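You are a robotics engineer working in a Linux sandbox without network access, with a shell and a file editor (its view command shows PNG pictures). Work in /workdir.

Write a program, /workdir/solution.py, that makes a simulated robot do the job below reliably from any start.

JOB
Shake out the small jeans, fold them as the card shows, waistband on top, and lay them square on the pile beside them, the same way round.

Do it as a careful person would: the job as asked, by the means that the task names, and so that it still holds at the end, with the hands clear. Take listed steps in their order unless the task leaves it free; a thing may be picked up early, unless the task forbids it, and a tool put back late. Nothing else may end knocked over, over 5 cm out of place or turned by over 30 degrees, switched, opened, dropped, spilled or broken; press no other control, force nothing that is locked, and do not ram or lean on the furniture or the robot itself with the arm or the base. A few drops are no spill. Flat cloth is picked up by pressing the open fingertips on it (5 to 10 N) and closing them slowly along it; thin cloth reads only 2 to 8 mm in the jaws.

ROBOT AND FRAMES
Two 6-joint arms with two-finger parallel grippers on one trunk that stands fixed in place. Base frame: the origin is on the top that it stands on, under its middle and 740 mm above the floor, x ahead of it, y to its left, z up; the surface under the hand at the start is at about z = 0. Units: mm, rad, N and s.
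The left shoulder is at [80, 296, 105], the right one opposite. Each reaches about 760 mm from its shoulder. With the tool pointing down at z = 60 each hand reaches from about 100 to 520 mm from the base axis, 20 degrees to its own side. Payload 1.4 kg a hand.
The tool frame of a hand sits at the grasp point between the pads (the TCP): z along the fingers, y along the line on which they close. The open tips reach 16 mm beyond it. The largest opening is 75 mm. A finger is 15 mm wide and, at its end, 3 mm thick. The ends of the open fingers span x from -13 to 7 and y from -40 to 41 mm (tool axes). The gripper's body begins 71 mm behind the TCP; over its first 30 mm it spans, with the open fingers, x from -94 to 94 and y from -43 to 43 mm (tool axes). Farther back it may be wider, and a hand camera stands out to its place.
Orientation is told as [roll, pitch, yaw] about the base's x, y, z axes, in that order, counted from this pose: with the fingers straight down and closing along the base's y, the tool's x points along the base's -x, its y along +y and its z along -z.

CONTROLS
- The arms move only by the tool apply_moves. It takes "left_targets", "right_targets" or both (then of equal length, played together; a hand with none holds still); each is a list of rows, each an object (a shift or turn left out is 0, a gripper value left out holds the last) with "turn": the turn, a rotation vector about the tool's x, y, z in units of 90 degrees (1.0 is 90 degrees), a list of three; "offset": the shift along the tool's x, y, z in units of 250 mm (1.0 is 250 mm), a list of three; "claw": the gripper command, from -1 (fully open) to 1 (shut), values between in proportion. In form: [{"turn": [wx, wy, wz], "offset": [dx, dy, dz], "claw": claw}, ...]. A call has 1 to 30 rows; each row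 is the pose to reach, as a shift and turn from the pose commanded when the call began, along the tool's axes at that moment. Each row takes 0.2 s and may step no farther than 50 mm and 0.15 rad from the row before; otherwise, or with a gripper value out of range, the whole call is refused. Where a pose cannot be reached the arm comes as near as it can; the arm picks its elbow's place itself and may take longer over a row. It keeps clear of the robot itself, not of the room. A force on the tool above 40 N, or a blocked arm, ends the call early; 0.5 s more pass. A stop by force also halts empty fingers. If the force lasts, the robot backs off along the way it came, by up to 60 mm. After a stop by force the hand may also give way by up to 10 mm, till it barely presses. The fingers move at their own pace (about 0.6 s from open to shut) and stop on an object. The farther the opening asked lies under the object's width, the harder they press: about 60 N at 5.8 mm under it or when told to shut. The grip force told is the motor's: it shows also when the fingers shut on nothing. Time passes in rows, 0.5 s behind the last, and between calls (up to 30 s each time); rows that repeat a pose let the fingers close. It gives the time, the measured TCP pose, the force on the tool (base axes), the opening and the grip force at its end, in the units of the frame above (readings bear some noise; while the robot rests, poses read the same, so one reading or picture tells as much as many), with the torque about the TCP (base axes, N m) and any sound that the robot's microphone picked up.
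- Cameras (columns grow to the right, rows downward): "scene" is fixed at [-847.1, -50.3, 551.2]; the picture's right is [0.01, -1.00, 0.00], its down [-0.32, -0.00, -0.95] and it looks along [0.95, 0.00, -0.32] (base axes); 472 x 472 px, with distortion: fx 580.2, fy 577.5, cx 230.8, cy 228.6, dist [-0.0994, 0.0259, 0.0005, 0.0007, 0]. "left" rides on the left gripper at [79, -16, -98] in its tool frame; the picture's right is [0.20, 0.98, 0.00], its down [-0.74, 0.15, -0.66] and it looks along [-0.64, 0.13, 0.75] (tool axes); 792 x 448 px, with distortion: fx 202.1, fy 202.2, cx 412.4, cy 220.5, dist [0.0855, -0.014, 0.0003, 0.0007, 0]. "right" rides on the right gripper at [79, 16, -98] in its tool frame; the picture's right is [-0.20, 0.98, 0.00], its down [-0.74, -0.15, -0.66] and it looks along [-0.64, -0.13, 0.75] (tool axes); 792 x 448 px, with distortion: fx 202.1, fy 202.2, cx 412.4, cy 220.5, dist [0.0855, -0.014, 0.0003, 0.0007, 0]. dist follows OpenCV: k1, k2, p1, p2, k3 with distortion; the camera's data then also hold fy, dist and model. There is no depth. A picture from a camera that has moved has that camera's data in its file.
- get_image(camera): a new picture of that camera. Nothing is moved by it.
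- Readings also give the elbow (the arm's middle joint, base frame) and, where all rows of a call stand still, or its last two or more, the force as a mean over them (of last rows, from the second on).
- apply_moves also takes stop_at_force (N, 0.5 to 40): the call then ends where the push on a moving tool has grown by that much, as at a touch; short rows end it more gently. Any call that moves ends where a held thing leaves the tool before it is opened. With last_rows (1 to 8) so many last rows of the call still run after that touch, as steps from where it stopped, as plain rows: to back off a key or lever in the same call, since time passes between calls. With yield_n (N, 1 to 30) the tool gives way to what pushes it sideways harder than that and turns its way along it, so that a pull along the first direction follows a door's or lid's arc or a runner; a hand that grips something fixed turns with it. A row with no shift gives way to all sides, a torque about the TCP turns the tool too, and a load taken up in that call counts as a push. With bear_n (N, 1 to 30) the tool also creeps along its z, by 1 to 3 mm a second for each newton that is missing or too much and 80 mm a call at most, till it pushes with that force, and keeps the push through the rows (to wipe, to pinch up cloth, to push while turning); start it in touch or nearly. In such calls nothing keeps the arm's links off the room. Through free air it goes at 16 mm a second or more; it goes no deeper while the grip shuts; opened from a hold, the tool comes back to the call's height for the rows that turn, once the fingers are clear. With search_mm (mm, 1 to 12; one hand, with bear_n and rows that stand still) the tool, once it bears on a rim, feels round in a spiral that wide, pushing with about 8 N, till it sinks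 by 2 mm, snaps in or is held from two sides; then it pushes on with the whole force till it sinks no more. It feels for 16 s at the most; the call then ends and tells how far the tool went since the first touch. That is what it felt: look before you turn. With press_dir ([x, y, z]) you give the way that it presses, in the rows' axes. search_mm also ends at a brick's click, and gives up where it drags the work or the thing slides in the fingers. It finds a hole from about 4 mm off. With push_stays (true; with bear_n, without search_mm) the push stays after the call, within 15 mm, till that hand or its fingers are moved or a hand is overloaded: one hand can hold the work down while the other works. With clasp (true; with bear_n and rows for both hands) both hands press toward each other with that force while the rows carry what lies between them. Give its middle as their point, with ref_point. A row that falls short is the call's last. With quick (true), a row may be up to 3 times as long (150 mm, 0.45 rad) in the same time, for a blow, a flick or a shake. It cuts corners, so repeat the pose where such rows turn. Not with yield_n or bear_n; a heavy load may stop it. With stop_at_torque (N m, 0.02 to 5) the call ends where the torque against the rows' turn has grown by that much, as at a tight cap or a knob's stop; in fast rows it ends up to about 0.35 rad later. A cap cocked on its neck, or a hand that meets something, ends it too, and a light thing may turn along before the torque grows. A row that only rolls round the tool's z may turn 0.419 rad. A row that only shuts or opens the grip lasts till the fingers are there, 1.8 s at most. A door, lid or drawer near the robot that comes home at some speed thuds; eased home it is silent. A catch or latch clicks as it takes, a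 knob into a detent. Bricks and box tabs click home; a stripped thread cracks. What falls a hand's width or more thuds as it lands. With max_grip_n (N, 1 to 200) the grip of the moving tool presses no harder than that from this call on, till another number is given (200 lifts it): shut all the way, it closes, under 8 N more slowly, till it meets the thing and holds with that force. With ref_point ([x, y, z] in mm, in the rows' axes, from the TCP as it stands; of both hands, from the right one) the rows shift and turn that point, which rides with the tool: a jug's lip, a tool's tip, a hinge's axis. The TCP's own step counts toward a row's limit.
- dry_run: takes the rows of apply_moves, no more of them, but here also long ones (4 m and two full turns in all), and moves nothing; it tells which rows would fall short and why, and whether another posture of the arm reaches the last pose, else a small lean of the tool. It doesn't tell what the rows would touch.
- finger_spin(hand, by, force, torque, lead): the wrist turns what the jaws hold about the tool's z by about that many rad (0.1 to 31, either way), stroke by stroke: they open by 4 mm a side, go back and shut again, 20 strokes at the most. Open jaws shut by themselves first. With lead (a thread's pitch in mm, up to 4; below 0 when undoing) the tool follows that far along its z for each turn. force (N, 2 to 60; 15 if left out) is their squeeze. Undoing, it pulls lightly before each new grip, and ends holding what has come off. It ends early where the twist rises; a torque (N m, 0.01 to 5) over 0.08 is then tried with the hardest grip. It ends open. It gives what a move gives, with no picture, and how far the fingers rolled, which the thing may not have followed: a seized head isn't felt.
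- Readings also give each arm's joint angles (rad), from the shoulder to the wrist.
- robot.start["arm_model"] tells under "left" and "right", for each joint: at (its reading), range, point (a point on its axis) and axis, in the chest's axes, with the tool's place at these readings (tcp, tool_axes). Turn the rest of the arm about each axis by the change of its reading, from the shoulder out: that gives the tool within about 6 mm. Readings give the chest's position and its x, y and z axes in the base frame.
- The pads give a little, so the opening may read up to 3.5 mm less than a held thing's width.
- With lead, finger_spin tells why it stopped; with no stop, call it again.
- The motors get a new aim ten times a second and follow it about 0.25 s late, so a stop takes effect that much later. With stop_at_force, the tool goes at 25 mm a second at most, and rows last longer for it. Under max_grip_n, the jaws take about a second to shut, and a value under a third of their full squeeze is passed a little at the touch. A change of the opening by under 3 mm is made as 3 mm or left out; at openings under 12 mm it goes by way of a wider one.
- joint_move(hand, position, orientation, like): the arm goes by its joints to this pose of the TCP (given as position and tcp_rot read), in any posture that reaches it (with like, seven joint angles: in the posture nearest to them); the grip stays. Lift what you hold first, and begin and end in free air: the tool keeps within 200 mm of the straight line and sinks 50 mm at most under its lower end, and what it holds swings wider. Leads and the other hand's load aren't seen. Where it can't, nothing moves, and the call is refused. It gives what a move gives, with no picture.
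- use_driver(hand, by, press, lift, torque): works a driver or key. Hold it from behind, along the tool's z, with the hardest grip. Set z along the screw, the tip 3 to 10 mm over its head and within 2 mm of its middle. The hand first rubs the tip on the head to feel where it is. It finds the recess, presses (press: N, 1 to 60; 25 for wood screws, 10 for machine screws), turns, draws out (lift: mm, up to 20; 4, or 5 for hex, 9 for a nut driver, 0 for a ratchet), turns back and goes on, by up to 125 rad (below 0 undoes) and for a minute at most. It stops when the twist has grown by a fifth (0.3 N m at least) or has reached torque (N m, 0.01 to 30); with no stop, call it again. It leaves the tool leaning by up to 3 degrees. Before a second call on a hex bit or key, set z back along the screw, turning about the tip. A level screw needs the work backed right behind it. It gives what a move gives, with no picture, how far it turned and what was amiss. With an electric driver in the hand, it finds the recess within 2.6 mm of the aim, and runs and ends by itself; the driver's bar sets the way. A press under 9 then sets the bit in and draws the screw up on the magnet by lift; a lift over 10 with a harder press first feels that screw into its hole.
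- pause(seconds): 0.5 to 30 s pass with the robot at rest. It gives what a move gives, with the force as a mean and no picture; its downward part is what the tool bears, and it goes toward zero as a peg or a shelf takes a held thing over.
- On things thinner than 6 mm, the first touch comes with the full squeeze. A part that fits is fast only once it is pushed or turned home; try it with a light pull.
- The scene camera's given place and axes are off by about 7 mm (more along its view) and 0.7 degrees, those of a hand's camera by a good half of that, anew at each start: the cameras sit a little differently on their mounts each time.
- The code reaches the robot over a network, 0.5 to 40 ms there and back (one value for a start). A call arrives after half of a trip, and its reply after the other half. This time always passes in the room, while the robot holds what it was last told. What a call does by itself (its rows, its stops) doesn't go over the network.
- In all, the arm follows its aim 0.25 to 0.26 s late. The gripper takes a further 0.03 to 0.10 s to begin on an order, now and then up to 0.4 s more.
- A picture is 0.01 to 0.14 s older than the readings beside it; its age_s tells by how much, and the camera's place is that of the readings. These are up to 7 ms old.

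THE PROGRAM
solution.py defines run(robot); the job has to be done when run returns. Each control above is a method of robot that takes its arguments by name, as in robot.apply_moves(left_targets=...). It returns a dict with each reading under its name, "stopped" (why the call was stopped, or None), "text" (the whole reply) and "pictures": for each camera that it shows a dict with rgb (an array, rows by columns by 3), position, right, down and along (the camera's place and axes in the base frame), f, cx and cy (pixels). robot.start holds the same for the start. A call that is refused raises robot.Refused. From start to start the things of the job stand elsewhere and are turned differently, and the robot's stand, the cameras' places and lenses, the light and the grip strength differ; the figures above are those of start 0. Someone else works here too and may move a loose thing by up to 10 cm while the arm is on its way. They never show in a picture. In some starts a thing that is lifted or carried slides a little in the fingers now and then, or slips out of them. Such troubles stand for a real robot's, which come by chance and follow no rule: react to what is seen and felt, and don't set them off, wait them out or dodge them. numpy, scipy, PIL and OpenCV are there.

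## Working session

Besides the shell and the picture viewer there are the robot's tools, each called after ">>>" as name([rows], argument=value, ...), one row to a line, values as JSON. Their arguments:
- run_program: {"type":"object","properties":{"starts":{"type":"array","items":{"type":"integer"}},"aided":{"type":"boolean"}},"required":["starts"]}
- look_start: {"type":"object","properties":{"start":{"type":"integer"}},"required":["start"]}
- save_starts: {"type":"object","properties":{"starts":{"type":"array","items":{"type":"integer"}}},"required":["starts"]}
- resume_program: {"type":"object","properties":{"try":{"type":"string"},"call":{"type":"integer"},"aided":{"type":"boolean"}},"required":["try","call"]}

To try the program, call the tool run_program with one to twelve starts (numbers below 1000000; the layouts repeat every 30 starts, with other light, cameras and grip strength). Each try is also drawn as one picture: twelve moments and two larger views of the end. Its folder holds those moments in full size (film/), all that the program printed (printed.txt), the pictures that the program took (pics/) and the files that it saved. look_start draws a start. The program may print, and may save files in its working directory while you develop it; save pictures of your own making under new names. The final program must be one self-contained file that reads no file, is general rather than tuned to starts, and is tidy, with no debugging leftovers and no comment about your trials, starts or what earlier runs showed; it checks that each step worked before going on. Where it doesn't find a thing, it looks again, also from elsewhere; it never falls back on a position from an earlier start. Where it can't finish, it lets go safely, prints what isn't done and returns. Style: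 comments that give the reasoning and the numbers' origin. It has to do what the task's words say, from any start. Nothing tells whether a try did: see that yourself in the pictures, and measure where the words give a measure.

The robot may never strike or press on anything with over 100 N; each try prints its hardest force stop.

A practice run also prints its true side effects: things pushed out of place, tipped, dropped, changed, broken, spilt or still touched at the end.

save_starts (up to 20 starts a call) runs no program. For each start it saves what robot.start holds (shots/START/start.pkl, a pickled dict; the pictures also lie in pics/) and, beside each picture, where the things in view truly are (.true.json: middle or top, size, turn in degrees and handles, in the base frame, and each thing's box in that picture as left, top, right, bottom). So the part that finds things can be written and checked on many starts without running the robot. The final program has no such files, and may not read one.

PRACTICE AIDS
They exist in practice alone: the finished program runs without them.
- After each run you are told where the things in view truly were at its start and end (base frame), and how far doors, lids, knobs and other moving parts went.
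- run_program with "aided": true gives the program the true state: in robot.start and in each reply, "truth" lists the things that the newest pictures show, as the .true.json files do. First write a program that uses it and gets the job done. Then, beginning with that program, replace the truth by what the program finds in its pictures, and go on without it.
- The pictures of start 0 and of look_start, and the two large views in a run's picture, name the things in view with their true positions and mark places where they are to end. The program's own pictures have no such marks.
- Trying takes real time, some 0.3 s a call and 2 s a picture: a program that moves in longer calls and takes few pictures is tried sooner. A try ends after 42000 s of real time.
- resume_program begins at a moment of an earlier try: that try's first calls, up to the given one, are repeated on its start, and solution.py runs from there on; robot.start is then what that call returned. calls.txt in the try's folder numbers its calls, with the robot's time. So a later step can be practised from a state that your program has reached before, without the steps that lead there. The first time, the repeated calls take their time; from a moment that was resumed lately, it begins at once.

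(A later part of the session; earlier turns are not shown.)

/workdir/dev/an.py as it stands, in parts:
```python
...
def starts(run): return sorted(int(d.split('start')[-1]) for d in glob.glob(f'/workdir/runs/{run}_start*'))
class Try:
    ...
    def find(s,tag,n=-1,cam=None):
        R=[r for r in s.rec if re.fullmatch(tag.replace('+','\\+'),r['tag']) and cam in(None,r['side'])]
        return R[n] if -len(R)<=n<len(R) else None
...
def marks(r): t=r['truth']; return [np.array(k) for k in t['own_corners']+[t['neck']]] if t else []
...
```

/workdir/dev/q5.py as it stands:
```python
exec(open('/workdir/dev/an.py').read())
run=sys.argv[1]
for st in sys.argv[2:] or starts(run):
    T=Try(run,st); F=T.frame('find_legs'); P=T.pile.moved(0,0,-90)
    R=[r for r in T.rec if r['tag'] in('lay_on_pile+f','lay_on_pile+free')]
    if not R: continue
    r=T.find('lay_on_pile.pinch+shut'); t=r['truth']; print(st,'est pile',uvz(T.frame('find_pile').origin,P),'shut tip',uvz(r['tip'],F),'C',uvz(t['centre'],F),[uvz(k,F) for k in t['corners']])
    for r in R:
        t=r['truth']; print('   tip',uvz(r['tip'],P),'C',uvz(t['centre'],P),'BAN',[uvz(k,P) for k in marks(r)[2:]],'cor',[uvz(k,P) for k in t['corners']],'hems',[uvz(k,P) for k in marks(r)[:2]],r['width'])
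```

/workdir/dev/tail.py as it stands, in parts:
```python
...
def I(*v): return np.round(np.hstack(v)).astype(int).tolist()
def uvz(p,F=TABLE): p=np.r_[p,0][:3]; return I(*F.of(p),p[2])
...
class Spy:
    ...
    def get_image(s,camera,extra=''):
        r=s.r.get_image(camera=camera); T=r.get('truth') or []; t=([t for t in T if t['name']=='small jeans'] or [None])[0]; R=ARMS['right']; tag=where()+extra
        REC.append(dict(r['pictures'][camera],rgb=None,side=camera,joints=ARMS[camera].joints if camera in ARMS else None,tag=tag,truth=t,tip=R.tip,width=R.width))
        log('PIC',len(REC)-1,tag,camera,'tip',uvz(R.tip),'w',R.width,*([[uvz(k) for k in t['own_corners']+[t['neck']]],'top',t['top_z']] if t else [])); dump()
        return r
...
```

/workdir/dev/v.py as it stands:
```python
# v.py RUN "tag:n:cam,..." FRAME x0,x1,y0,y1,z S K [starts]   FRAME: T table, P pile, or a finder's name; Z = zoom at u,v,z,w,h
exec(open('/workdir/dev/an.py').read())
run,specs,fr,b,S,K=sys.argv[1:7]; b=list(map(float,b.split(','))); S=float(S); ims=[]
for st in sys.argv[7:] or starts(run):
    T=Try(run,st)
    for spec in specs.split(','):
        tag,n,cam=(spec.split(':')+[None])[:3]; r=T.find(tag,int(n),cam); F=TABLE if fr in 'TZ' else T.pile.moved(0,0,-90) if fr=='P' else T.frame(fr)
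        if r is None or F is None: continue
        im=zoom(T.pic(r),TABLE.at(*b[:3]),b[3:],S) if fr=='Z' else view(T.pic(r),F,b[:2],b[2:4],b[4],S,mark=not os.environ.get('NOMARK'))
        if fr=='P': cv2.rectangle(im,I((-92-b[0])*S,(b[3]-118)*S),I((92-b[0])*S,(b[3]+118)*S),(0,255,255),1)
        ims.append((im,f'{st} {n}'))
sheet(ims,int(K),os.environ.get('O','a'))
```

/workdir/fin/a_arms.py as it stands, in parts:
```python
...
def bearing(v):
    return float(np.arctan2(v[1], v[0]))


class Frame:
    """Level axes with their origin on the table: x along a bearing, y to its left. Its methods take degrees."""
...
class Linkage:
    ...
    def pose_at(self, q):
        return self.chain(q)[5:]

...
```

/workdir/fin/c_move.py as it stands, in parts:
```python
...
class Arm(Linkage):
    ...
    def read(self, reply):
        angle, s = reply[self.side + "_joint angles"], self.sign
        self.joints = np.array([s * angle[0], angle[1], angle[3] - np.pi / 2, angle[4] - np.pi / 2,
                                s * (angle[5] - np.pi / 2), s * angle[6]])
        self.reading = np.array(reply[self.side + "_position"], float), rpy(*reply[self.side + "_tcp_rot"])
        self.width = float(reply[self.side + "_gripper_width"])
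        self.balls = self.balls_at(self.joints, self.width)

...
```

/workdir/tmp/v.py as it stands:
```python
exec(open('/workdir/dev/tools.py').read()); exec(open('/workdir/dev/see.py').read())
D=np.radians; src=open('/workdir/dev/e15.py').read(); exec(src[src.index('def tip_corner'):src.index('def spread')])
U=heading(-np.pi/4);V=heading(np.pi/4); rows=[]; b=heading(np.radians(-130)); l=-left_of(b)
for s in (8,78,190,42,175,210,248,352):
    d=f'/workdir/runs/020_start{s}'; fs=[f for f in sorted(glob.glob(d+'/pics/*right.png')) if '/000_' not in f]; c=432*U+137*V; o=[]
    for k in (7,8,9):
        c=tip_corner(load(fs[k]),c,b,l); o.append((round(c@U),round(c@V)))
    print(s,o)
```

>>> run_program(starts=[27,32,83,105,134,153,200,210,261,282,305,352], aided=true)

```text
start 27: the program ran to its end; ended at 159 s after 103 calls; force stops 0; side effects: kid jeans is still touched; picture: runs/030_start27/film.png
truly, at the start (base frame, mm): small jeans middle [196.0, -109.0, 19.0], its own corners (two of the hem, then the upper outer ends) [[179.0, -400.0, 10.0], [289.0, -143.0, 5.0], [277.0, -147.0, 8.0], [190.0, -67.0, 2.0]], the middle of its top edge [274.0, -51.0, 3.0], 39% lying open; folded small jeans middle [494.0, -481.0, 64.0], turned -45.0 degrees; folded small jeans middle [484.0, -484.0, 39.0], turned -44.0 degrees; folded small jeans middle [495.0, -481.0, 13.0], turned -46.0 degrees; jeans folding card middle [436.0, 13.0, 133.0], turned -57.0 degrees
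truly, at the end (base frame, mm): small jeans middle [355.0, -213.0, 53.0], its own corners (two of the hem, then the upper outer ends) [[111.0, -37.0, 12.0], [151.0, -2.0, 9.0], [483.0, -341.0, 239.0], [473.0, -345.0, 242.0]], the middle of its top edge [554.0, -330.0, 188.0], 43% lying open; folded small jeans middle [494.0, -481.0, 64.0], turned -45.0 degrees; folded small jeans middle [484.0, -484.0, 39.0], turned -44.0 degrees; folded small jeans middle [495.0, -481.0, 13.0], turned -46.0 degrees; jeans folding card middle [436.0, 13.0, 133.0], turned -57.0 degrees
crash <run_path>.Trouble: the legs would not lie on each other

start 32: the program ran to its end; ended at 188 s after 128 calls; force stops 0; side effects: none; picture: runs/030_start32/film.png
truly, at the start (base frame, mm): small jeans middle [198.0, -84.0, 19.0], its own corners (two of the hem, then the upper outer ends) [[123.0, -365.0, 10.0], [282.0, -135.0, 5.0], [270.0, -137.0, 8.0], [200.0, -41.0, 2.0]], the middle of its top edge [286.0, -42.0, 3.0], 39% lying open; folded small jeans middle [494.0, -481.0, 64.0], turned -45.0 degrees; folded small jeans middle [484.0, -484.0, 39.0], turned -44.0 degrees; folded small jeans middle [495.0, -481.0, 13.0], turned -46.0 degrees; jeans folding card middle [465.0, 30.0, 133.0], turned -46.0 degrees
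truly, at the end (base frame, mm): small jeans middle [505.0, -490.0, 92.0], its own corners (two of the hem, then the upper outer ends) [[449.0, -476.0, 79.0], [465.0, -511.0, 79.0], [542.0, -394.0, 113.0], [526.0, -397.0, 104.0]], the middle of its top edge [625.0, -452.0, 106.0], 23% lying open; folded small jeans middle [494.0, -481.0, 64.0], turned -45.0 degrees; folded small jeans middle [484.0, -484.0, 39.0], turned -44.0 degrees; jeans folding card middle [465.0, 30.0, 133.0], turned -46.0 degrees; folded small jeans middle [495.0, -481.0, 13.0], turned -46.0 degrees

start 83: the program ran to its end; ended at 153 s after 95 calls; force stops 0; side effects: none; picture: runs/030_start83/film.png
truly, at the start (base frame, mm): small jeans middle [217.0, -116.0, 19.0], its own corners (two of the hem, then the upper outer ends) [[184.0, -405.0, 10.0], [308.0, -154.0, 5.0], [296.0, -157.0, 8.0], [213.0, -73.0, 2.0]], the middle of its top edge [298.0, -62.0, 3.0], 39% lying open; folded small jeans middle [494.0, -481.0, 64.0], turned -45.0 degrees; folded small jeans middle [484.0, -484.0, 39.0], turned -44.0 degrees; jeans folding card middle [556.0, -111.0, 133.0], turned -32.0 degrees; folded small jeans middle [495.0, -481.0, 13.0], turned -46.0 degrees
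truly, at the end (base frame, mm): small jeans middle [172.0, 20.0, 22.0], its own corners (two of the hem, then the upper outer ends) [[57.0, 68.0, 2.0], [155.0, 59.0, 2.0], [182.0, -137.0, 8.0], [143.0, -146.0, 13.0]], the middle of its top edge [266.0, -150.0, 25.0], 31% lying open
crash <run_path>.Trouble: the right arm was stopped (stopped in row 6 (right hand): the held thing left the tool; the commanded pose is now the measured one)

start 105: the program ran to its end; ended at 56 s after 29 calls; force stops 0; side effects: kid jeans is still touched; picture: runs/030_start105/film.png
truly, at the start (base frame, mm): small jeans middle [214.0, -73.0, 19.0], its own corners (two of the hem, then the upper outer ends) [[195.0, -364.0, 10.0], [306.0, -107.0, 5.0], [295.0, -111.0, 8.0], [208.0, -31.0, 2.0]], the middle of its top edge [292.0, -16.0, 3.0], 39% lying open; folded small jeans middle [494.0, -481.0, 64.0], turned -45.0 degrees; folded small jeans middle [484.0, -484.0, 39.0], turned -44.0 degrees; folded small jeans middle [495.0, -481.0, 13.0], turned -46.0 degrees; jeans folding card middle [425.0, 17.0, 133.0], turned -55.0 degrees
truly, at the end (base frame, mm): small jeans middle [155.0, -91.0, 18.0], its own corners (two of the hem, then the upper outer ends) [[195.0, -364.0, 9.0], [-5.0, -159.0, 60.0], [294.0, -112.0, 12.0], [208.0, -31.0, 2.0]], the middle of its top edge [292.0, -16.0, 4.0], 49% lying open; jeans folding card middle [435.0, 25.0, 133.0], turned -54.0 degrees
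crash <run_path>.Trouble: the right arm was stopped (a pose was out of reach)

start 134: the program ran to its end; ended at 194 s after 127 calls; force stops 0; side effects: none; picture: runs/030_start134/film.png
truly, at the start (base frame, mm): small jeans middle [220.0, -109.0, 19.0], its own corners (two of the hem, then the upper outer ends) [[117.0, -382.0, 10.0], [299.0, -169.0, 5.0], [286.0, -169.0, 8.0], [226.0, -67.0, 2.0]], the middle of its top edge [311.0, -77.0, 3.0], 39% lying open; folded small jeans middle [494.0, -481.0, 64.0], turned -45.0 degrees; folded small jeans middle [484.0, -484.0, 39.0], turned -44.0 degrees; folded small jeans middle [495.0, -481.0, 13.0], turned -46.0 degrees; jeans folding card middle [475.0, -13.0, 133.0], turned -44.0 degrees
truly, at the end (base frame, mm): small jeans middle [483.0, -479.0, 92.0], its own corners (two of the hem, then the upper outer ends) [[425.0, -465.0, 82.0], [437.0, -487.0, 79.0], [525.0, -387.0, 108.0], [513.0, -377.0, 101.0]], the middle of its top edge [599.0, -456.0, 104.0], 25% lying open; folded small jeans middle [494.0, -481.0, 64.0], turned -45.0 degrees; jeans folding card middle [475.0, -13.0, 133.0], turned -44.0 degrees; folded small jeans middle [484.0, -484.0, 39.0], turned -44.0 degrees

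start 153: the program ran to its end; ended at 183 s after 125 calls; force stops 0; side effects: none; picture: runs/030_start153/film.png
truly, at the start (base frame, mm): small jeans middle [235.0, -140.0, 19.0], its own corners (two of the hem, then the upper outer ends) [[274.0, -428.0, 10.0], [332.0, -155.0, 5.0], [322.0, -161.0, 8.0], [221.0, -99.0, 2.0]], the middle of its top edge [300.0, -68.0, 3.0], 39% lying open; folded small jeans middle [494.0, -481.0, 64.0], turned -45.0 degrees; folded small jeans middle [484.0, -484.0, 39.0], turned -44.0 degrees; folded small jeans middle [495.0, -481.0, 13.0], turned -46.0 degrees; jeans folding card middle [386.0, 21.0, 133.0], turned -43.0 degrees
truly, at the end (base frame, mm): small jeans middle [499.0, -494.0, 93.0], its own corners (two of the hem, then the upper outer ends) [[429.0, -494.0, 79.0], [462.0, -533.0, 79.0], [543.0, -400.0, 109.0], [541.0, -384.0, 106.0]], the middle of its top edge [610.0, -479.0, 103.0], 21% lying open; folded small jeans middle [494.0, -481.0, 64.0], turned -45.0 degrees; folded small jeans middle [484.0, -484.0, 39.0], turned -44.0 degrees; jeans folding card middle [392.0, 28.0, 133.0], turned -42.0 degrees; folded small jeans middle [495.0, -481.0, 13.0], turned -46.0 degrees

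start 200: the program ran to its end; ended at 66 s after 38 calls; force stops 0; side effects: none; picture: runs/030_start200/film.png
truly, at the start (base frame, mm): small jeans middle [297.0, -219.0, 19.0], its own corners (two of the hem, then the upper outer ends) [[271.0, -509.0, 10.0], [389.0, -256.0, 5.0], [377.0, -259.0, 8.0], [292.0, -177.0, 2.0]], the middle of its top edge [377.0, -164.0, 3.0], 39% lying open; jeans folding card middle [536.0, -94.0, 133.0], turned -43.0 degrees; folded small jeans middle [529.0, -516.0, 64.0], turned -45.0 degrees; folded small jeans middle [520.0, -519.0, 39.0], turned -44.0 degrees; folded small jeans middle [531.0, -516.0, 13.0], turned -46.0 degrees
truly, at the end (base frame, mm): small jeans middle [288.0, -280.0, 14.0], its own corners (two of the hem, then the upper outer ends) [[271.0, -509.0, 7.0], [244.0, -517.0, 1.0], [378.0, -250.0, 9.0], [292.0, -176.0, 2.0]], the middle of its top edge [377.0, -160.0, 2.0], 42% lying open; jeans folding card middle [536.0, -94.0, 133.0], turned -43.0 degrees
crash <run_path>.Trouble: the waistband was not found

start 210: the program ran to its end; ended at 144 s after 95 calls; force stops 0; side effects: none; picture: runs/030_start210/film.png
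truly, at the start (base frame, mm): small jeans middle [211.0, -97.0, 19.0], its own corners (two of the hem, then the upper outer ends) [[241.0, -387.0, 9.0], [308.0, -116.0, 5.0], [297.0, -121.0, 8.0], [198.0, -57.0, 2.0]], the middle of its top edge [279.0, -27.0, 3.0], 39% lying open; folded small jeans middle [459.0, -445.0, 64.0], turned -45.0 degrees; folded small jeans middle [449.0, -448.0, 39.0], turned -44.0 degrees; folded small jeans middle [460.0, -445.0, 13.0], turned -46.0 degrees; jeans folding card middle [509.0, -61.0, 133.0], turned -51.0 degrees
truly, at the end (base frame, mm): small jeans middle [357.0, -178.0, 14.0], its own corners (two of the hem, then the upper outer ends) [[127.0, -63.0, 8.0], [168.0, -41.0, 5.0], [307.0, -157.0, 23.0], [288.0, -163.0, 25.0]], the middle of its top edge [391.0, -106.0, 16.0], 38% lying open
crash <run_path>.Trouble: the pile was not found

start 261: the program ran to its end; ended at 185 s after 117 calls; force stops 0; side effects: none; picture: runs/030_start261/film.png
truly, at the start (base frame, mm): small jeans middle [201.0, -65.0, 19.0], its own corners (two of the hem, then the upper outer ends) [[181.0, -355.0, 9.0], [293.0, -100.0, 5.0], [282.0, -103.0, 8.0], [196.0, -22.0, 2.0]], the middle of its top edge [280.0, -8.0, 4.0], 39% lying open; folded small jeans middle [494.0, -481.0, 64.0], turned -45.0 degrees; jeans folding card middle [505.0, -97.0, 133.0], turned -45.0 degrees; folded small jeans middle [484.0, -484.0, 39.0], turned -44.0 degrees; folded small jeans middle [495.0, -481.0, 13.0], turned -46.0 degrees
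truly, at the end (base frame, mm): small jeans middle [277.0, -136.0, 15.0], its own corners (two of the hem, then the upper outer ends) [[124.0, -28.0, 10.0], [142.0, 114.0, 17.0], [421.0, -110.0, 42.0], [213.0, -78.0, 17.0]], the middle of its top edge [335.0, -89.0, 7.0], 39% lying open; jeans folding card middle [515.0, -89.0, 133.0], turned -47.0 degrees; folded small jeans middle [494.0, -484.0, 64.0], turned -43.0 degrees; folded small jeans middle [484.0, -486.0, 39.0], turned -43.0 degrees; folded small jeans middle [494.0, -483.0, 13.0], turned -45.0 degrees
crash <run_path>.Trouble: the pair of jeans was not found

start 282: the program ran to its end; ended at 210 s after 134 calls; force stops 0; side effects: none; picture: runs/030_start282/film.png
truly, at the start (base frame, mm): small jeans middle [217.0, -128.0, 19.0], its own corners (two of the hem, then the upper outer ends) [[225.0, -419.0, 10.0], [312.0, -153.0, 5.0], [301.0, -158.0, 8.0], [207.0, -86.0, 2.0]], the middle of its top edge [290.0, -63.0, 3.0], 39% lying open; folded small jeans middle [529.0, -516.0, 64.0], turned -45.0 degrees; folded small jeans middle [520.0, -519.0, 39.0], turned -44.0 degrees; folded small jeans middle [531.0, -516.0, 13.0], turned -46.0 degrees; jeans folding card middle [578.0, -46.0, 133.0], turned -45.0 degrees
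truly, at the end (base frame, mm): small jeans middle [308.0, -143.0, 14.0], its own corners (two of the hem, then the upper outer ends) [[217.0, -17.0, 7.0], [192.0, 98.0, 10.0], [429.0, -31.0, 26.0], [244.0, -90.0, 20.0]], the middle of its top edge [350.0, -65.0, 3.0], 41% lying open; folded small jeans middle [529.0, -516.0, 64.0], turned -45.0 degrees; folded small jeans middle [520.0, -519.0, 39.0], turned -44.0 degrees; jeans folding card middle [578.0, -46.0, 133.0], turned -45.0 degrees; folded small jeans middle [531.0, -516.0, 13.0], turned -46.0 degrees
crash <run_path>.Trouble: the pair of jeans was not found

start 305: the program ran to its end; ended at 192 s after 127 calls; force stops 0; side effects: none; picture: runs/030_start305/film.png
truly, at the start (base frame, mm): small jeans middle [214.0, -103.0, 19.0], its own corners (two of the hem, then the upper outer ends) [[251.0, -392.0, 10.0], [312.0, -119.0, 5.0], [301.0, -125.0, 8.0], [200.0, -63.0, 2.0]], the middle of its top edge [280.0, -31.0, 3.0], 39% lying open; folded small jeans middle [494.0, -481.0, 64.0], turned -45.0 degrees; folded small jeans middle [484.0, -484.0, 39.0], turned -44.0 degrees; folded small jeans middle [495.0, -481.0, 13.0], turned -46.0 degrees; jeans folding card middle [491.0, -3.0, 133.0], turned -49.0 degrees
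truly, at the end (base frame, mm): small jeans middle [473.0, -497.0, 94.0], its own corners (two of the hem, then the upper outer ends) [[440.0, -482.0, 81.0], [439.0, -542.0, 79.0], [536.0, -416.0, 114.0], [507.0, -397.0, 112.0]], the middle of its top edge [588.0, -481.0, 87.0], 23% lying open; folded small jeans middle [494.0, -483.0, 64.0], turned -44.0 degrees; folded small jeans middle [484.0, -486.0, 39.0], turned -43.0 degrees; folded small jeans middle [495.0, -482.0, 13.0], turned -46.0 degrees; jeans folding card middle [491.0, -3.0, 133.0], turned -49.0 degrees

start 352: the program ran to its end; ended at 198 s after 128 calls; force stops 0; side effects: none; picture: runs/030_start352/film.png
truly, at the start (base frame, mm): small jeans middle [228.0, -111.0, 19.0], its own corners (two of the hem, then the upper outer ends) [[234.0, -402.0, 10.0], [323.0, -138.0, 5.0], [312.0, -142.0, 8.0], [219.0, -70.0, 2.0]], the middle of its top edge [301.0, -47.0, 3.0], 39% lying open; folded small jeans middle [494.0, -481.0, 64.0], turned -45.0 degrees; folded small jeans middle [484.0, -484.0, 39.0], turned -44.0 degrees; jeans folding card middle [532.0, -91.0, 133.0], turned -49.0 degrees; folded small jeans middle [495.0, -481.0, 13.0], turned -46.0 degrees
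truly, at the end (base frame, mm): small jeans middle [508.0, -489.0, 93.0], its own corners (two of the hem, then the upper outer ends) [[437.0, -497.0, 79.0], [460.0, -514.0, 84.0], [553.0, -389.0, 110.0], [542.0, -386.0, 103.0]], the middle of its top edge [618.0, -472.0, 111.0], 23% lying open; folded small jeans middle [494.0, -481.0, 64.0], turned -44.0 degrees; folded small jeans middle [484.0, -485.0, 39.0], turned -43.0 degrees; folded small jeans middle [495.0, -482.0, 13.0], turned -46.0 degrees
```

```bash
cd /workdir; for s in 27 32 83 134 153 210 261 282 305 352; do echo "== $s $(head -1 runs/030_start$s/log.txt)"; grep -h "^LAY\|^DRAG\|^HELD\|opening_angle\|find_band" runs/030_start$s/log.txt | cut -c1-48 | sed 's/SEE //' | tr '\n' '|'; echo; grep -h "move draw_out\|move fold_w\|move join" runs/030_start$s/log.txt | grep -o " w [0-9.]*" | tr -d '\n' | sed 's/ w//g'; echo; done; grep -v "^SEE\|^  File\|^    " runs/030_start83/log.txt | tail -22 | cut -c1-230;  grep "move\|plan" runs/030_start105/log.txt | tail -8 | cut -c1-330
```

```text
== 27 PAR lean 42 bite 30
HELD peel.pinch 6.2|HELD take_corner.pinch 3.5|opening_angle 90.6|HELD join_corners 45.6|HELD join_corners 8.2|DRAG 0 F[98, 40]@-10 170.018069556388|DRAG 15 F[91, 42]@-10 175.00247663779504|DRAG 0 F[99, 31]@-9 178.41689937279347|DRAG 15 F[96, 48]@-12 171.8746597226361|
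 3.1 3.1 3.1 3.1 3.1 45.6 8.2 8.2 7.0 7.0 7.0 7.0 6.6 6.6 6.6 7.0 6.6 6.6 6.6 7.0 6.6 7.0 7.0 6.6
== 32 PAR lean 30 bite 30
HELD peel.pinch 4.8|HELD take_corner.pinch 3.2|opening_angle 91.1|HELD join_corners 46.1|HELD join_corners 8.6|DRAG 0 F[103, 56]@1 142.3197052088728|DRAG 15 F[96, 56]@-0 134.2217563812894|find_band F[280, 127]@357|HELD lay_on_pile.pinch 10.2|
 2.6 2.6 2.6 2.6 2.6 46.1 8.6 8.6 8.3 8.3 8.3 8.0 8.0 8.0 8.0 8.0 7.7 7.7 31.7
== 83 PAR lean 42 bite 36
HELD peel.pinch 5.3|HELD take_corner.pinch 2.9|opening_angle 93.8|HELD join_corners 46.2|HELD join_corners 7.0|DRAG 0 F[122, 62]@-7 160.51364701642976|DRAG 15 None inf|DRAG 0 None inf|
 2.4 2.4 2.4 2.4 2.4 46.2 7.0 6.8 6.8 6.8 6.8 6.6 6.6 6.6 6.6 6.6 6.4 6.4 6.4 6.2 6.2 0.0
== 134 PAR lean 42 bite 30
HELD peel.pinch 5.0|HELD take_corner.pinch 3.0|opening_angle 92.5|HELD join_corners 45.5|HELD join_corners 7.9|DRAG 15 F[135, 9]@14 190.06065199476956|DRAG 0 F[139, 58]@3 148.98178485414755|find_band F[327, 153]@361|HELD lay_on_pile.pinch 10.2|
 2.6 2.6 2.6 2.6 2.6 45.5 7.9 7.9 4.3 4.3 4.3 4.3 4.0 4.0 4.0 4.0 4.3 4.3 32.3
== 153 PAR lean 30 bite 30
HELD peel.pinch 6.8|HELD take_corner.pinch 3.4|opening_angle 86.6|HELD join_corners 45.6|HELD join_corners 6.4|DRAG 15 F[130, 32]@3 156.4219932401565|DRAG 0 F[112, 35]@-0 149.87793538555286|find_band F[306, 103]@358|HELD lay_on_pile.pinch 12.6|
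 3.2 3.2 3.2 3.2 3.2 45.6 6.4 6.0 4.4 4.4 4.4 4.4 4.2 4.2 4.2 4.2 4.4 4.4 32.4
== 210 PAR lean 30 bite 36
HELD peel.pinch 4.9|HELD take_corner.pinch 2.9|opening_angle 98|HELD join_corners 45.6|HELD join_corners 6.6|DRAG 15 F[102, 89]@-6 116.39933246537761|DRAG 0 F[136, 41]@3 148.877877593258|
 2.7 2.7 2.7 2.7 45.6 6.6 6.4 6.4 6.4 6.4 6.2 6.2 6.0 6.0 5.6 5.5 5.5 32.5
== 261 PAR lean 42 bite 30
HELD peel.pinch 6.2|HELD take_corner.pinch 3.5|opening_angle 95.5|HELD join_corners 46.0|HELD join_corners 8.2|DRAG 0 F[72, 31]@-8 179.31985674328388|DRAG 15 F[90, 35]@-9 168.1602163120051|DRAG 0 F[86, 30]@-8 172.4817794614615|DRAG 15 F[3, 107]@-18 124.31755656379273|find_band None|find_band None|find_band None|    chart, points, band = look_at_jeans(arm, poi|
 3.0 3.0 3.0 3.0 46.0 8.2 8.0 4.2 4.2 4.2 4.0 4.0 4.0 4.0 3.8 3.5 3.5 3.5 3.5 3.2 3.0 3.0 3.0 3.2 3.2 32.2
== 282 PAR lean 30 bite 30
HELD peel.pinch 4.9|HELD take_corner.pinch 3.5|opening_angle 107|HELD join_corners 45.7|HELD join_corners 7.4|DRAG 0 F[113, 55]@-6 188.86294488737585|DRAG 15 None inf|DRAG 0 F[4, 58]@-1 116.76157630014734|find_band None|find_band None|find_band F[268, 142]@385|HELD lay_on_pile.pinch 4.4|find_band F[206, 187]@346|HELD lay_on_pile.pinch 4.2|find_band None|find_band None|find_band None|    chart, points, band = look_at_jeans(arm, poi|
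 3.2 3.4 3.4 3.4 3.4 45.7 7.4 7.4 7.7 7.6 7.6 6.7 6.6 6.5 6.5 6.8 6.6 6.6 6.6 6.8 3.1 3.1 32.2
== 305 PAR lean 42 bite 36
HELD peel.pinch 4.7|HELD take_corner.pinch 3.7|opening_angle 86.6|HELD join_corners 46.2|HELD join_corners 7.8|DRAG 0 F[102, 49]@-6 143.32433989168922|DRAG 15 F[107, 53]@-6 134.5478161296324|find_band F[315, 105]@353|HELD lay_on_pile.pinch 10.8|
 3.4 3.4 3.4 3.4 46.2 7.8 7.8 6.2 6.2 6.2 4.0 3.7 3.7 3.7 3.4 3.7 3.7 31.6
== 352 PAR lean 30 bite 36
HELD peel.pinch 5.2|HELD take_corner.pinch 3.2|opening_angle 90.1|HELD join_corners 46.4|HELD join_corners 8.0|DRAG 0 F[86, 82]@-9 128.76056080527533|DRAG 15 F[86, 55]@-5 145.64941708540886|find_band F[293, 98]@359|HELD lay_on_pile.pinch 12.8|
 3.2 3.2 3.2 3.2 3.2 46.4 8.0 8.0 6.8 6.4 6.4 6.0 6.0 6.0 6.0 6.0 6.0 6.0 32.0
PIC 37 draw_out+f left tip [584, 117, 238] w 6.6 [[199, 75, 2], [108, 139, 16], [583, 116, 244], [580, 112, 247], [617, 194, 188]] top 249.0
PIC 38 draw_out left tip [584, 117, 238] w 6.6 [[199, 75, 2], [108, 139, 16], [583, 116, 244], [580, 112, 247], [613, 197, 189]] top 249.0
DRAG 15 None inf
  plan draw_out gap [58] tip [0, 0, 0, 0] turn ['2/3/3', '15/12/19', '4/5/6', '5/9/10']
  move draw_out r 20 t 136.6 cpu 1.0 wall 1766 tip [13, 162, 646] err [-4, 12, -19] F [-1, -2, -6] w 6.4 
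PIC 39 draw_out+f left tip [13, 162, 646] w 6.4 [[19, 108, 19], [45, 165, 11], [3, 171, 647], [12, 168, 648], [-3, 260, 613]] top 648.0
  move draw_out.shake r 10 t 139.2 cpu 0.0 wall 1812 tip [7, 166, 635] err [-10, 16, -30] F [-2, -3, -9] w 6.4 
PIC 40 draw_out+hang left tip [7, 166, 635] w 6.4 [[31, 103, 6], [34, 134, 2], [-6, 177, 633], [4, 173, 635], [-4, 261, 588]] top 635.0
PIC 41 draw_out+hang scene tip [7, 166, 635] w 6.4 [[30, 109, 6], [33, 134, 2], [-6, 177, 633], [4, 173, 635], [-4, 260, 588]] top 635.0
  plan draw_out gap [64] tip [0, 0, 0, 0, 0, 0, 0] turn ['1/1/2', '2/5/5', '4/11/12', '1/4/4', '4/8/8', '0/0/1', '2/2/2']
  move draw_out r 2 t 141.0 cpu 0.9 wall 1842 tip [11, 162, 644] err [-15, 28, -45] F [0, -1, -8] w 6.4 
  move draw_out r 20 t 145.6 cpu 0.0 wall 1915 tip [585, 119, 244] err [-6, 2, -7] F [-1, 1, -2] w 6.2 
PIC 42 draw_out+f left tip [585, 119, 244] w 6.2 [[205, 59, 2], [112, 131, 17], [585, 121, 246], [582, 115, 251], [625, 188, 185]] top 256.0
PIC 43 draw_out left tip [585, 119, 244] w 6.2 [[205, 59, 2], [112, 131, 17], [585, 122, 246], [582, 115, 251], [620, 192, 185]] top 256.0
DRAG 0 None inf
  plan draw_out gap [71] tip [0, 0, 0, 0] turn ['2/2/3', '12/9/15', '5/8/8', '10/15/17']
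  move draw_out r 21 t 151.3 cpu 0.9 wall 2006 tip [12, 159, 648] err [-4, 9, -17] F [-1, -2, -5] w 6.2 
PIC 44 draw_out+f left tip [12, 159, 648] w 6.2 [[25, 156, 17], [41, 164, 8], [-3, 170, 646], [9, 168, 648], [-16, 257, 605]] top 649.0
  move draw_out.shake r 10 t 153.0 cpu 0.0 wall 2044 tip [14, 155, 591] err [-2, 5, -74] F [1, 1, 1] w 0.0 stopped in row 6 (right hand): the held thing left the tool; the commanded pose is now the measured one
Traceback (most recent call last):
<run_path>.Trouble: the right arm was stopped (stopped in row 6 (right hand): the held thing left the tool; the commanded pose is now the measured one)

  move peel.look_at_jeans r 15 t 41.5 cpu 0.7 wall 78 tip [174, 94, 327] err [3, 1, 0] F [0, -1, 0] w 14.1 
  plan peel.pinch gap [7] tip [0, 0, 0, 0, 0, 0, 0, 1, 0] turn ['3/3/4', '1/0/1', '2/1/2', '1/1/1', '1/1/1', '16/29/33', '9/17/19', '6/12/12', '4/18/18']
  move peel.pinch r 7 t 45.5 cpu 2.1 wall 85 tip [299, 161, 94] err [-1, 1, 3] F [-1, 0, -1] w 14.1 
  move peel.pinch r 3 t 46.7 cpu 0.1 wall 94 tip [300, 160, 32] err [0, 0, 4] F [0, 0, 3] w 74.6 
  move peel.touch_down r 2 t 47.6 cpu 0.0 wall 106 tip [300, 160, 28] err [0, 1, 4] F [0, 0, 2] w 74.6 
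  move peel.touch_down r 3 t 48.7 cpu 0.0 wall 128 tip [300, 160, 5] err [-1, 5, 14] F [-1, -3, 7] w 74.6 
  move peel.stroke r 11 t 51.4 cpu 0.0 wall 191 tip [294, 166, 8] err [-7, 12, 18] F [2, 2, 9] w 5.4 
  move peel r 19 t 55.8 cpu 0.0 wall 295 tip [81, -131, 53] err [1, 8, 7] F [2, 2, 0] w 4.8  right hand out of reach, approached as far as the arm can: row 19 (row 19: the arm would meet the robot's body; short by 7.0 mm and 0.017 rad)
```

```bash
cd /workdir && sed -i 's/tip=R.tip,width=R.width))/tip=R.tip,width=R.width,turn=R.pose_at(R.joints)[1]))/' dev/tail.py && cat > dev/q8.py <<'E'
exec(open('/workdir/dev/an.py').read())
run=sys.argv[1]
for st in sys.argv[2:] or starts(run):
    T=Try(run,st); r=T.find('join_corners+shut',-1)
    if not r: continue
    a=T.arms['right']; R=a.pose_at(r['joints'])[1]; m=marks(r); o=T.find('join_corners+shut',-2); mo=marks(o); s=T.find('join_corners.sighted',-1); ms=marks(s); Rs=a.pose_at(s['joints'])[1]
    F=Frame(r['tip'],bearing(R[:,1]))
    print(st,'B in tool',I((ms[2]-s['tip'])@Rs),'A seen',uvz(ms[3],F),'open B,A',uvz(mo[2],F),uvz(mo[3],F),'shut(tool) B,A',I((m[2]-r['tip'])@R),I((m[3]-r['tip'])@R),r['width'])
    D=[l.split() for l in T.log if l.startswith('DRAG')]
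    for h,d in zip([r for r in T.rec if r['tag']=='draw_out+hang' and r['side']=='left'],D):
        m=marks(h); rel=(lambda k:I((k-h['tip'])@h['turn'])) if 'turn' in h else (lambda k:uvz(k-h['tip']))
        print('     az',d[1],'w',h['width'],'B',rel(m[2]),'A',rel(m[3]),'N',uvz(m[4]-h['tip']),'hems',uvz(m[0]-h['tip']*[1,1,0]),uvz(m[1]-h['tip']*[1,1,0]),' '.join(d[2:])[:22])
E
python3 dev/q8.py 030; python3 dev/v.py 030 "draw_out:0,draw_out:1" T -40,560,-40,280,6 0.62 4
```

```text
27 B in tool [-6, -1, 3] A seen [-8, -8, 2] open B,A [-17, -4, 6] [6, -14, 3] shut(tool) B,A [-4, -2, 3] [-8, 1, -3] 8.2
     az 0 w 7.0 B [-16, 6, -9] A [-5, 0, -10] N [48, 49, -41] hems [-86, -45, 1] [6, -87, 1] F[98, 40]@-10 170.0180
     az 15 w 6.6 B [-16, 6, -8] A [-4, 2, -10] N [32, 62, -48] hems [-133, -44, 22] [-23, -56, 4] F[91, 42]@-10 175.0024
     az 0 w 6.6 B [-16, 6, -8] A [-6, 0, -10] N [36, 60, -47] hems [-105, -23, 14] [-9, -65, 2] F[99, 31]@-9 178.41689
     az 15 w 7.0 B [-16, 6, -8] A [-5, 2, -9] N [24, 69, -49] hems [-107, -49, 32] [-4, -74, 14] F[96, 48]@-12 171.8746
32 B in tool [-10, 0, 2] A seen [-6, -14, 10] open B,A [-9, -11, 7] [10, -21, 6] shut(tool) B,A [-9, -2, -4] [-12, 1, -6] 8.6
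     az 0 w 8.3 B [-1, 7, 5] A [5, 3, 4] N [53, 42, -33] hems [-96, -57, 36] [-12, -42, 21] F[103, 56]@1 142.31970
     az 15 w 8.0 B [-3, 7, 3] A [5, 4, 2] N [39, 63, -31] hems [-91, -71, 41] [-15, -61, 27] F[96, 56]@-0 134.22175
83 B in tool [-7, -1, 2] A seen [-1, -8, 13] open B,A [-11, -8, 12] [16, -13, 6] shut(tool) B,A [-8, -3, -4] [-9, 0, -4] 7.0
     az 0 w 6.8 B [-5, 10, 2] A [-1, 6, 1] N [9, 95, -32] hems [11, -89, 12] [6, -40, 10] F[122, 62]@-7 160.5136
     az 15 w 6.6 B [-8, 11, 1] A [0, 8, 1] N [-24, 98, -38] hems [-1, -78, 23] [9, -29, 19] None inf
     az 0 w 6.4 B [-13, 11, -2] A [-4, 8, 0] N [-11, 95, -47] hems [24, -62, 6] [27, -31, 2] None inf
134 B in tool [-8, 0, 1] A seen [2, -7, 13] open B,A [-9, -8, 12] [11, -15, 4] shut(tool) B,A [-8, -2, -3] [-10, 2, -8] 7.9
     az 15 w 4.3 B [-8, 6, 3] A [6, 3, -3] N [-3, 92, -24] hems [-30, -95, 23] [-17, -39, 19] F[135, 9]@14 190.06065
     az 0 w 4.0 B [-11, 6, -1] A [4, 2, -3] N [37, 68, -24] hems [-17, -106, 2] [30, -98, 2] F[139, 58]@3 148.98178
153 B in tool [-9, -1, 2] A seen [-4, -15, 12] open B,A [-14, -9, 6] [-2, -22, 8] shut(tool) B,A [-8, -1, 0] [-22, 1, -6] 6.4
     az 15 w 4.4 B [-9, 5, 1] A [3, 5, 12] N [45, 55, -40] hems [-72, -104, 19] [24, -47, 6] F[130, 32]@3 156.42199
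     az 0 w 4.2 B [-9, 3, 4] A [3, 0, 14] N [52, 44, -39] hems [-96, -71, 43] [-4, -63, 31] F[112, 35]@-0 149.8779
210 B in tool [-8, 1, -1] A seen [-2, -16, 13] open B,A [-11, -5, 9] [-2, -18, 8] shut(tool) B,A [-7, -2, -6] [-16, 1, -12] 6.6
     az 15 w 6.4 B [-5, 11, 5] A [5, 9, 11] N [5, 87, -40] hems [-30, -95, 37] [1, -68, 29] F[102, 89]@-6 116.3993
     az 0 w 6.0 B [-11, 11, 2] A [-1, 9, 11] N [39, 80, -26] hems [-22, -37, 3] [9, -76, 1] F[136, 41]@3 148.87787
261 B in tool [-6, 1, 1] A seen [-1, -9, 6] open B,A [-15, -5, 4] [5, -13, 3] shut(tool) B,A [-3, -2, 3] [-9, 4, 2] 8.2
     az 0 w 4.2 B [-18, 4, -5] A [-11, 1, 2] N [-48, 86, -52] hems [-101, -88, 31] [22, -46, 27] F[72, 31]@-8 179.31985
     az 15 w 4.0 B [-17, 3, -6] A [-9, 2, 1] N [-41, 88, -50] hems [-87, -81, 23] [34, -52, 20] F[90, 35]@-9 168.16021
     az 0 w 3.5 B [-19, 5, -6] A [-10, 2, 2] N [-44, 88, -52] hems [-95, -72, 24] [34, -45, 20] F[86, 30]@-8 172.48177
     az 15 w 3.0 B [-17, -85, -172] A [-9, 3, 2] N [17, -27, -75] hems [-62, -49, 15] [38, 65, 1] F[3, 107]@-18 124.3175
282 B in tool [-11, -1, 0] A seen [-2, -11, 3] open B,A [-16, -10, 5] [2, -15, 3] shut(tool) B,A [-9, -2, 1] [-12, 2, 2] 7.4
     az 0 w 7.6 B [-12, -110, -155] A [-7, -2, -8] N [17, -39, -73] hems [-69, -58, 3] [86, -30, 3] F[113, 55]@-6 188.8629
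     az 15 w 6.5 B [-16, 130, -180] A [-5, 0, -3] N [-21, 75, -98] hems [-7, -94, 19] [58, -3, 6] None inf
     az 0 w 6.6 B [-31, 128, -179] A [-8, -1, -3] N [-26, 76, -98] hems [5, -96, 20] [-80, 34, 7] F[4, 58]@-1 116.761576
305 B in tool [-12, 0, -2] A seen [-2, -14, 4] open B,A [-16, -11, 5] [3, -17, 3] shut(tool) B,A [-10, -4, -2] [-12, 0, -4] 7.8
     az 0 w 6.2 B [-17, -5, 5] A [-14, -9, 10] N [-77, 58, -44] hems [-100, -70, 31] [18, -76, 25] F[102, 49]@-6 143.3243
     az 15 w 3.7 B [-21, -6, 5] A [-13, -8, 11] N [-82, 52, -43] hems [-89, -98, 32] [25, -86, 24] F[107, 53]@-6 134.5478
352 B in tool [-6, 0, 3] A seen [0, -10, 11] open B,A [-11, -8, 9] [2, -14, 4] shut(tool) B,A [-8, -1, -3] [-11, 3, -4] 8.0
     az 0 w 6.4 B [-11, 12, -2] A [-4, 9, -1] N [-21, 99, -44] hems [-20, -44, 11] [18, -58, 14] F[86, 82]@-9 128.76056
     az 15 w 6.0 B [-13, 13, -3] A [-5, 11, -1] N [-25, 99, -48] hems [-44, -81, 20] [18, -50, 13] F[86, 55]@-5 145.64941
```

View /workdir/tmp/a.png

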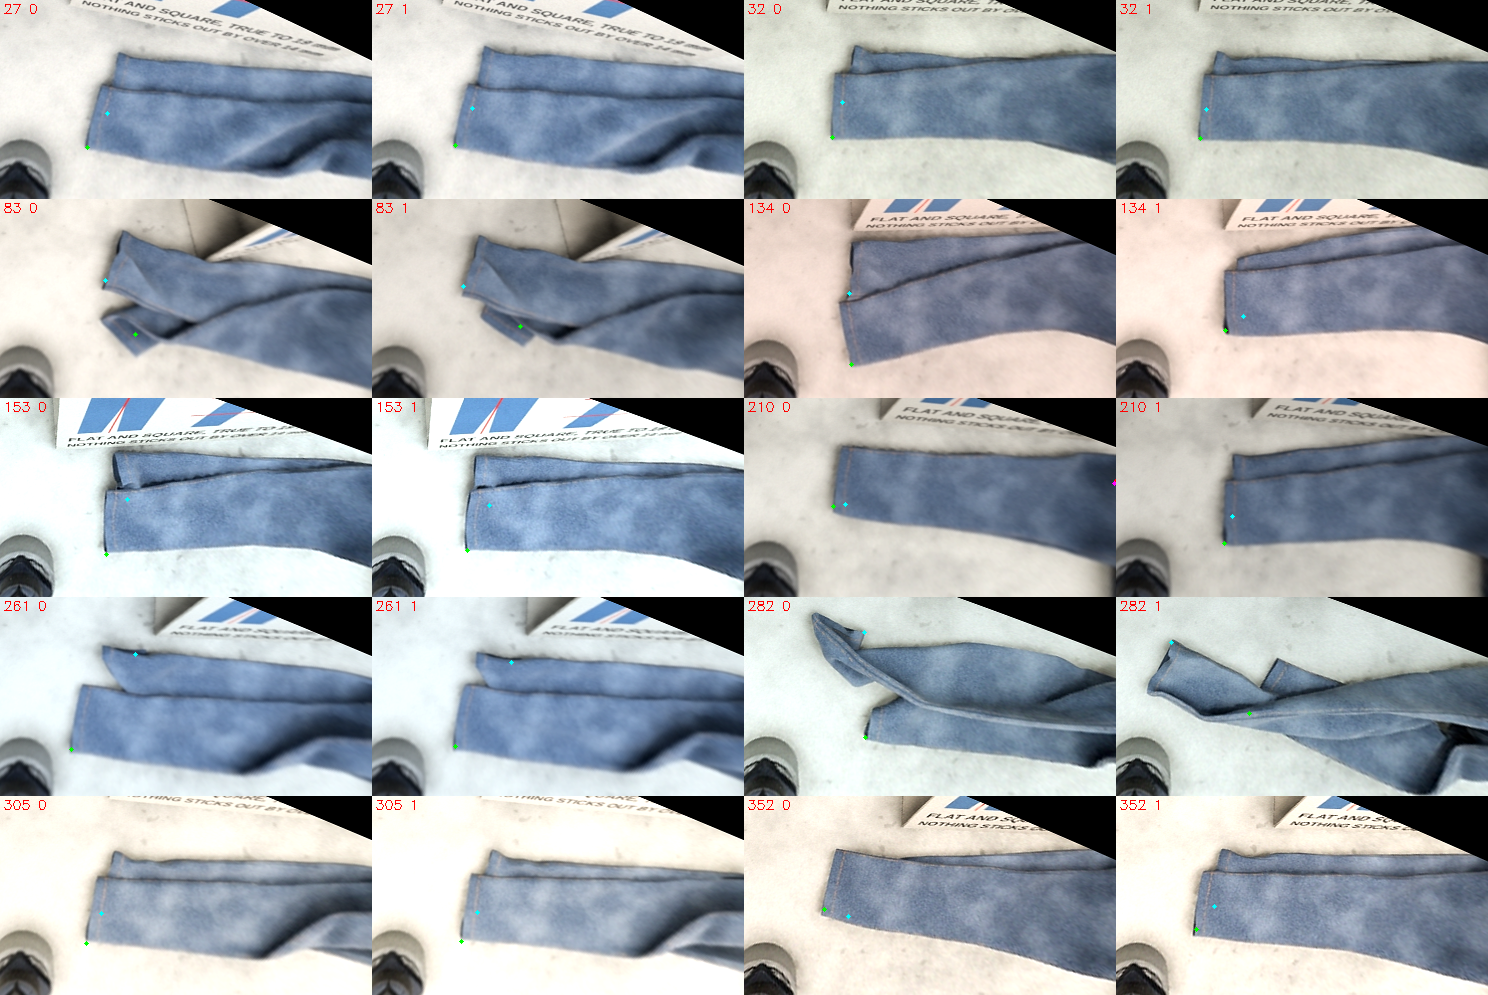

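```bash
cd /workdir && python3 dev/v.py 030 "take_corner.look_for:0" T 100,650,-150,300,8 0.6 4 200 83 153 282 305 352 210 27; O=b python3 dev/v.py 030 "after_run:0,after_run:1" P -140,140,-160,160,100 1.0 6 32 134 153 305 352; O=c python3 dev/v.py 030 "after_run+side:0,after_run+side:1" Z 690,10,80,330,170 1.15 4 32 134 153 305 352; python3 - <<'E'
import cv2,numpy as np
ims=[cv2.imread(f'/workdir/tmp/{k}.png') for k in 'abc']; w=max(i.shape[1] for i in ims)
cv2.imwrite('/workdir/tmp/a.png',np.vstack([np.pad(i,((0,0),(0,w-i.shape[1]),(0,0))) for i in ims]))
E
python3 dev/q5.py 030 32 134 153 305 352 | awk 'NR%4!=3' | cut -c1-215; for s in 32 134 153 305 352; do grep "^PIC.*after_run+\(side\|up\|pat\)" runs/030_start$s/log.txt | awk '{printf "%s %s/%s/%s/%s | ", substr($3,11), $(NF-8), $(NF-5),$(NF-2), $NF}' | tr -d '[],'; echo; done
```

```text
32 est pile [-2, -5, 0] shut tip [196, 69, 15] C [254, 68, 13] [[43, 19, 8], [398, -26, 16], [417, 126, 22], [79, 152, 11]]
   tip [-11, -108, 306] C [6, -115, 208] BAN [[-35, -115, 307], [-45, -120, 293], [58, -105, 324]] cor [[-83, -91, 299], [-64, -159, 102], [88, -170, 141], [70, -53, 195]] hems [[-36, -66, 150], [2, -86, 158]] 9.0
   tip [-29, 143, 194] C [14, 1, 93] BAN [[-23, 95, 113], [-34, 82, 107], [74, 112, 106]] cor [[-70, 108, 85], [-56, -131, 100], [95, -125, 94], [74, 112, 106]] hems [[-35, -28, 79], [1, -42, 79]] 42.2
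134 est pile [-3, -5, 0] shut tip [206, 90, 18] C [257, 79, 13] [[64, 125, 6], [47, 17, 5], [401, -18, 9], [409, 167, 31]]
   tip [-8, -112, 306] C [-14, -123, 205] BAN [[-35, -115, 317], [-58, -127, 306], [55, -106, 302]] cor [[-111, -153, 99], [62, -198, 122], [56, -91, 302], [-64, -70, 164]] hems [[-57, -73, 142], [-37, -93, 155]] 8.
   tip [-40, 134, 190] C [-8, -5, 93] BAN [[-28, 100, 115], [-52, 89, 111], [64, 91, 100]] cor [[-107, -119, 80], [78, -127, 101], [65, 95, 89], [-81, 115, 86]] hems [[-60, -37, 82], [-36, -45, 79]] 41.6
153 est pile [-2, -12, 0] shut tip [206, 69, 14] C [248, 66, 13] [[44, 128, 16], [55, -15, 13], [394, -20, 19], [405, 135, 13]]
   tip [-10, -123, 309] C [9, -122, 217] BAN [[-28, -124, 320], [-42, -118, 325], [70, -136, 313]] cor [[-74, -101, 306], [-59, -158, 137], [85, -185, 133], [68, -45, 168]] hems [[-34, -75, 144], [15, -104, 153]] 11
   tip [-29, 132, 188] C [13, -4, 95] BAN [[-19, 94, 116], [-33, 103, 114], [82, 82, 108]] cor [[-66, 98, 88], [-66, -124, 97], [91, -122, 96], [78, 98, 90]] hems [[-37, -55, 79], [17, -62, 78]] 41.6
305 est pile [-4, -8, 0] shut tip [216, 73, 14] C [261, 74, 14] [[35, 19, 7], [412, -1, 17], [416, 150, 21], [83, 155, 8]]
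   tip [-12, -120, 302] C [-2, -125, 200] BAN [[-21, -117, 313], [-45, -120, 305], [63, -100, 275]] cor [[-86, -158, 108], [58, -198, 130], [92, -75, 171], [-61, -78, 238]] hems [[-28, -68, 115], [18, -104, 132]] 6.
   tip [-40, 127, 186] C [-4, -21, 97] BAN [[-18, 88, 115], [-46, 78, 112], [68, 66, 91]] cor [[-88, -134, 86], [61, -147, 106], [73, 73, 104], [-78, 82, 83]] hems [[-36, -39, 83], [6, -81, 79]] 42.2
352 est pile [2, 1, 0] shut tip [220, 65, 15] C [266, 75, 14] [[70, -22, 11], [411, -21, 7], [414, 162, 18], [74, 118, 5]]
   tip [-4, -109, 308] C [6, -122, 216] BAN [[-23, -114, 327], [-36, -111, 320], [74, -122, 306]] cor [[-97, -138, 110], [76, -199, 140], [78, -80, 170], [-66, -94, 307]] hems [[-22, -81, 130], [-6, -101, 155]] 12.0
   tip [-31, 141, 190] C [17, 4, 94] BAN [[-13, 111, 115], [-27, 105, 108], [88, 90, 109]] cor [[-55, 110, 87], [-86, -109, 84], [97, -112, 97], [89, 109, 88]] hems [[-28, -52, 79], [-1, -48, 84]] 41.6
side 113/107/106/126.0 | pat 116/108/112/127.0 | up 115/107/108/126.0 | pat 116/107/95/125.0 | up 115/107/102/126.0 | pat 112/103/106/125.0 | up 113/104/106/125.0 | side 113/104/106/125.0 | 
side 115/111/100/135.0 | pat 118/112/102/125.0 | up 117/112/100/124.0 | pat 115/110/93/123.0 | up 115/111/98/123.0 | pat 93/87/106/127.0 | up 108/101/104/120.0 | side 108/101/104/120.0 | 
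side 116/114/108/143.0 | pat 123/119/105/130.0 | up 117/118/103/132.0 | pat 114/115/94/132.0 | up 114/115/100/134.0 | pat 108/98/104/134.0 | up 109/106/103/134.0 | side 109/106/103/134.0 | 
side 115/112/91/137.0 | pat 123/117/94/131.0 | up 120/116/91/130.0 | pat 111/114/81/128.0 | up 116/115/88/130.0 | pat 113/104/88/128.0 | up 114/112/87/128.0 | side 114/112/87/128.0 | 
side 115/108/109/136.0 | pat 117/112/113/127.0 | up 115/111/110/128.0 | pat 110/107/103/126.0 | up 113/108/107/128.0 | pat 109/100/111/128.0 | up 110/103/111/128.0 | side 110/103/111/128.0 | 
```

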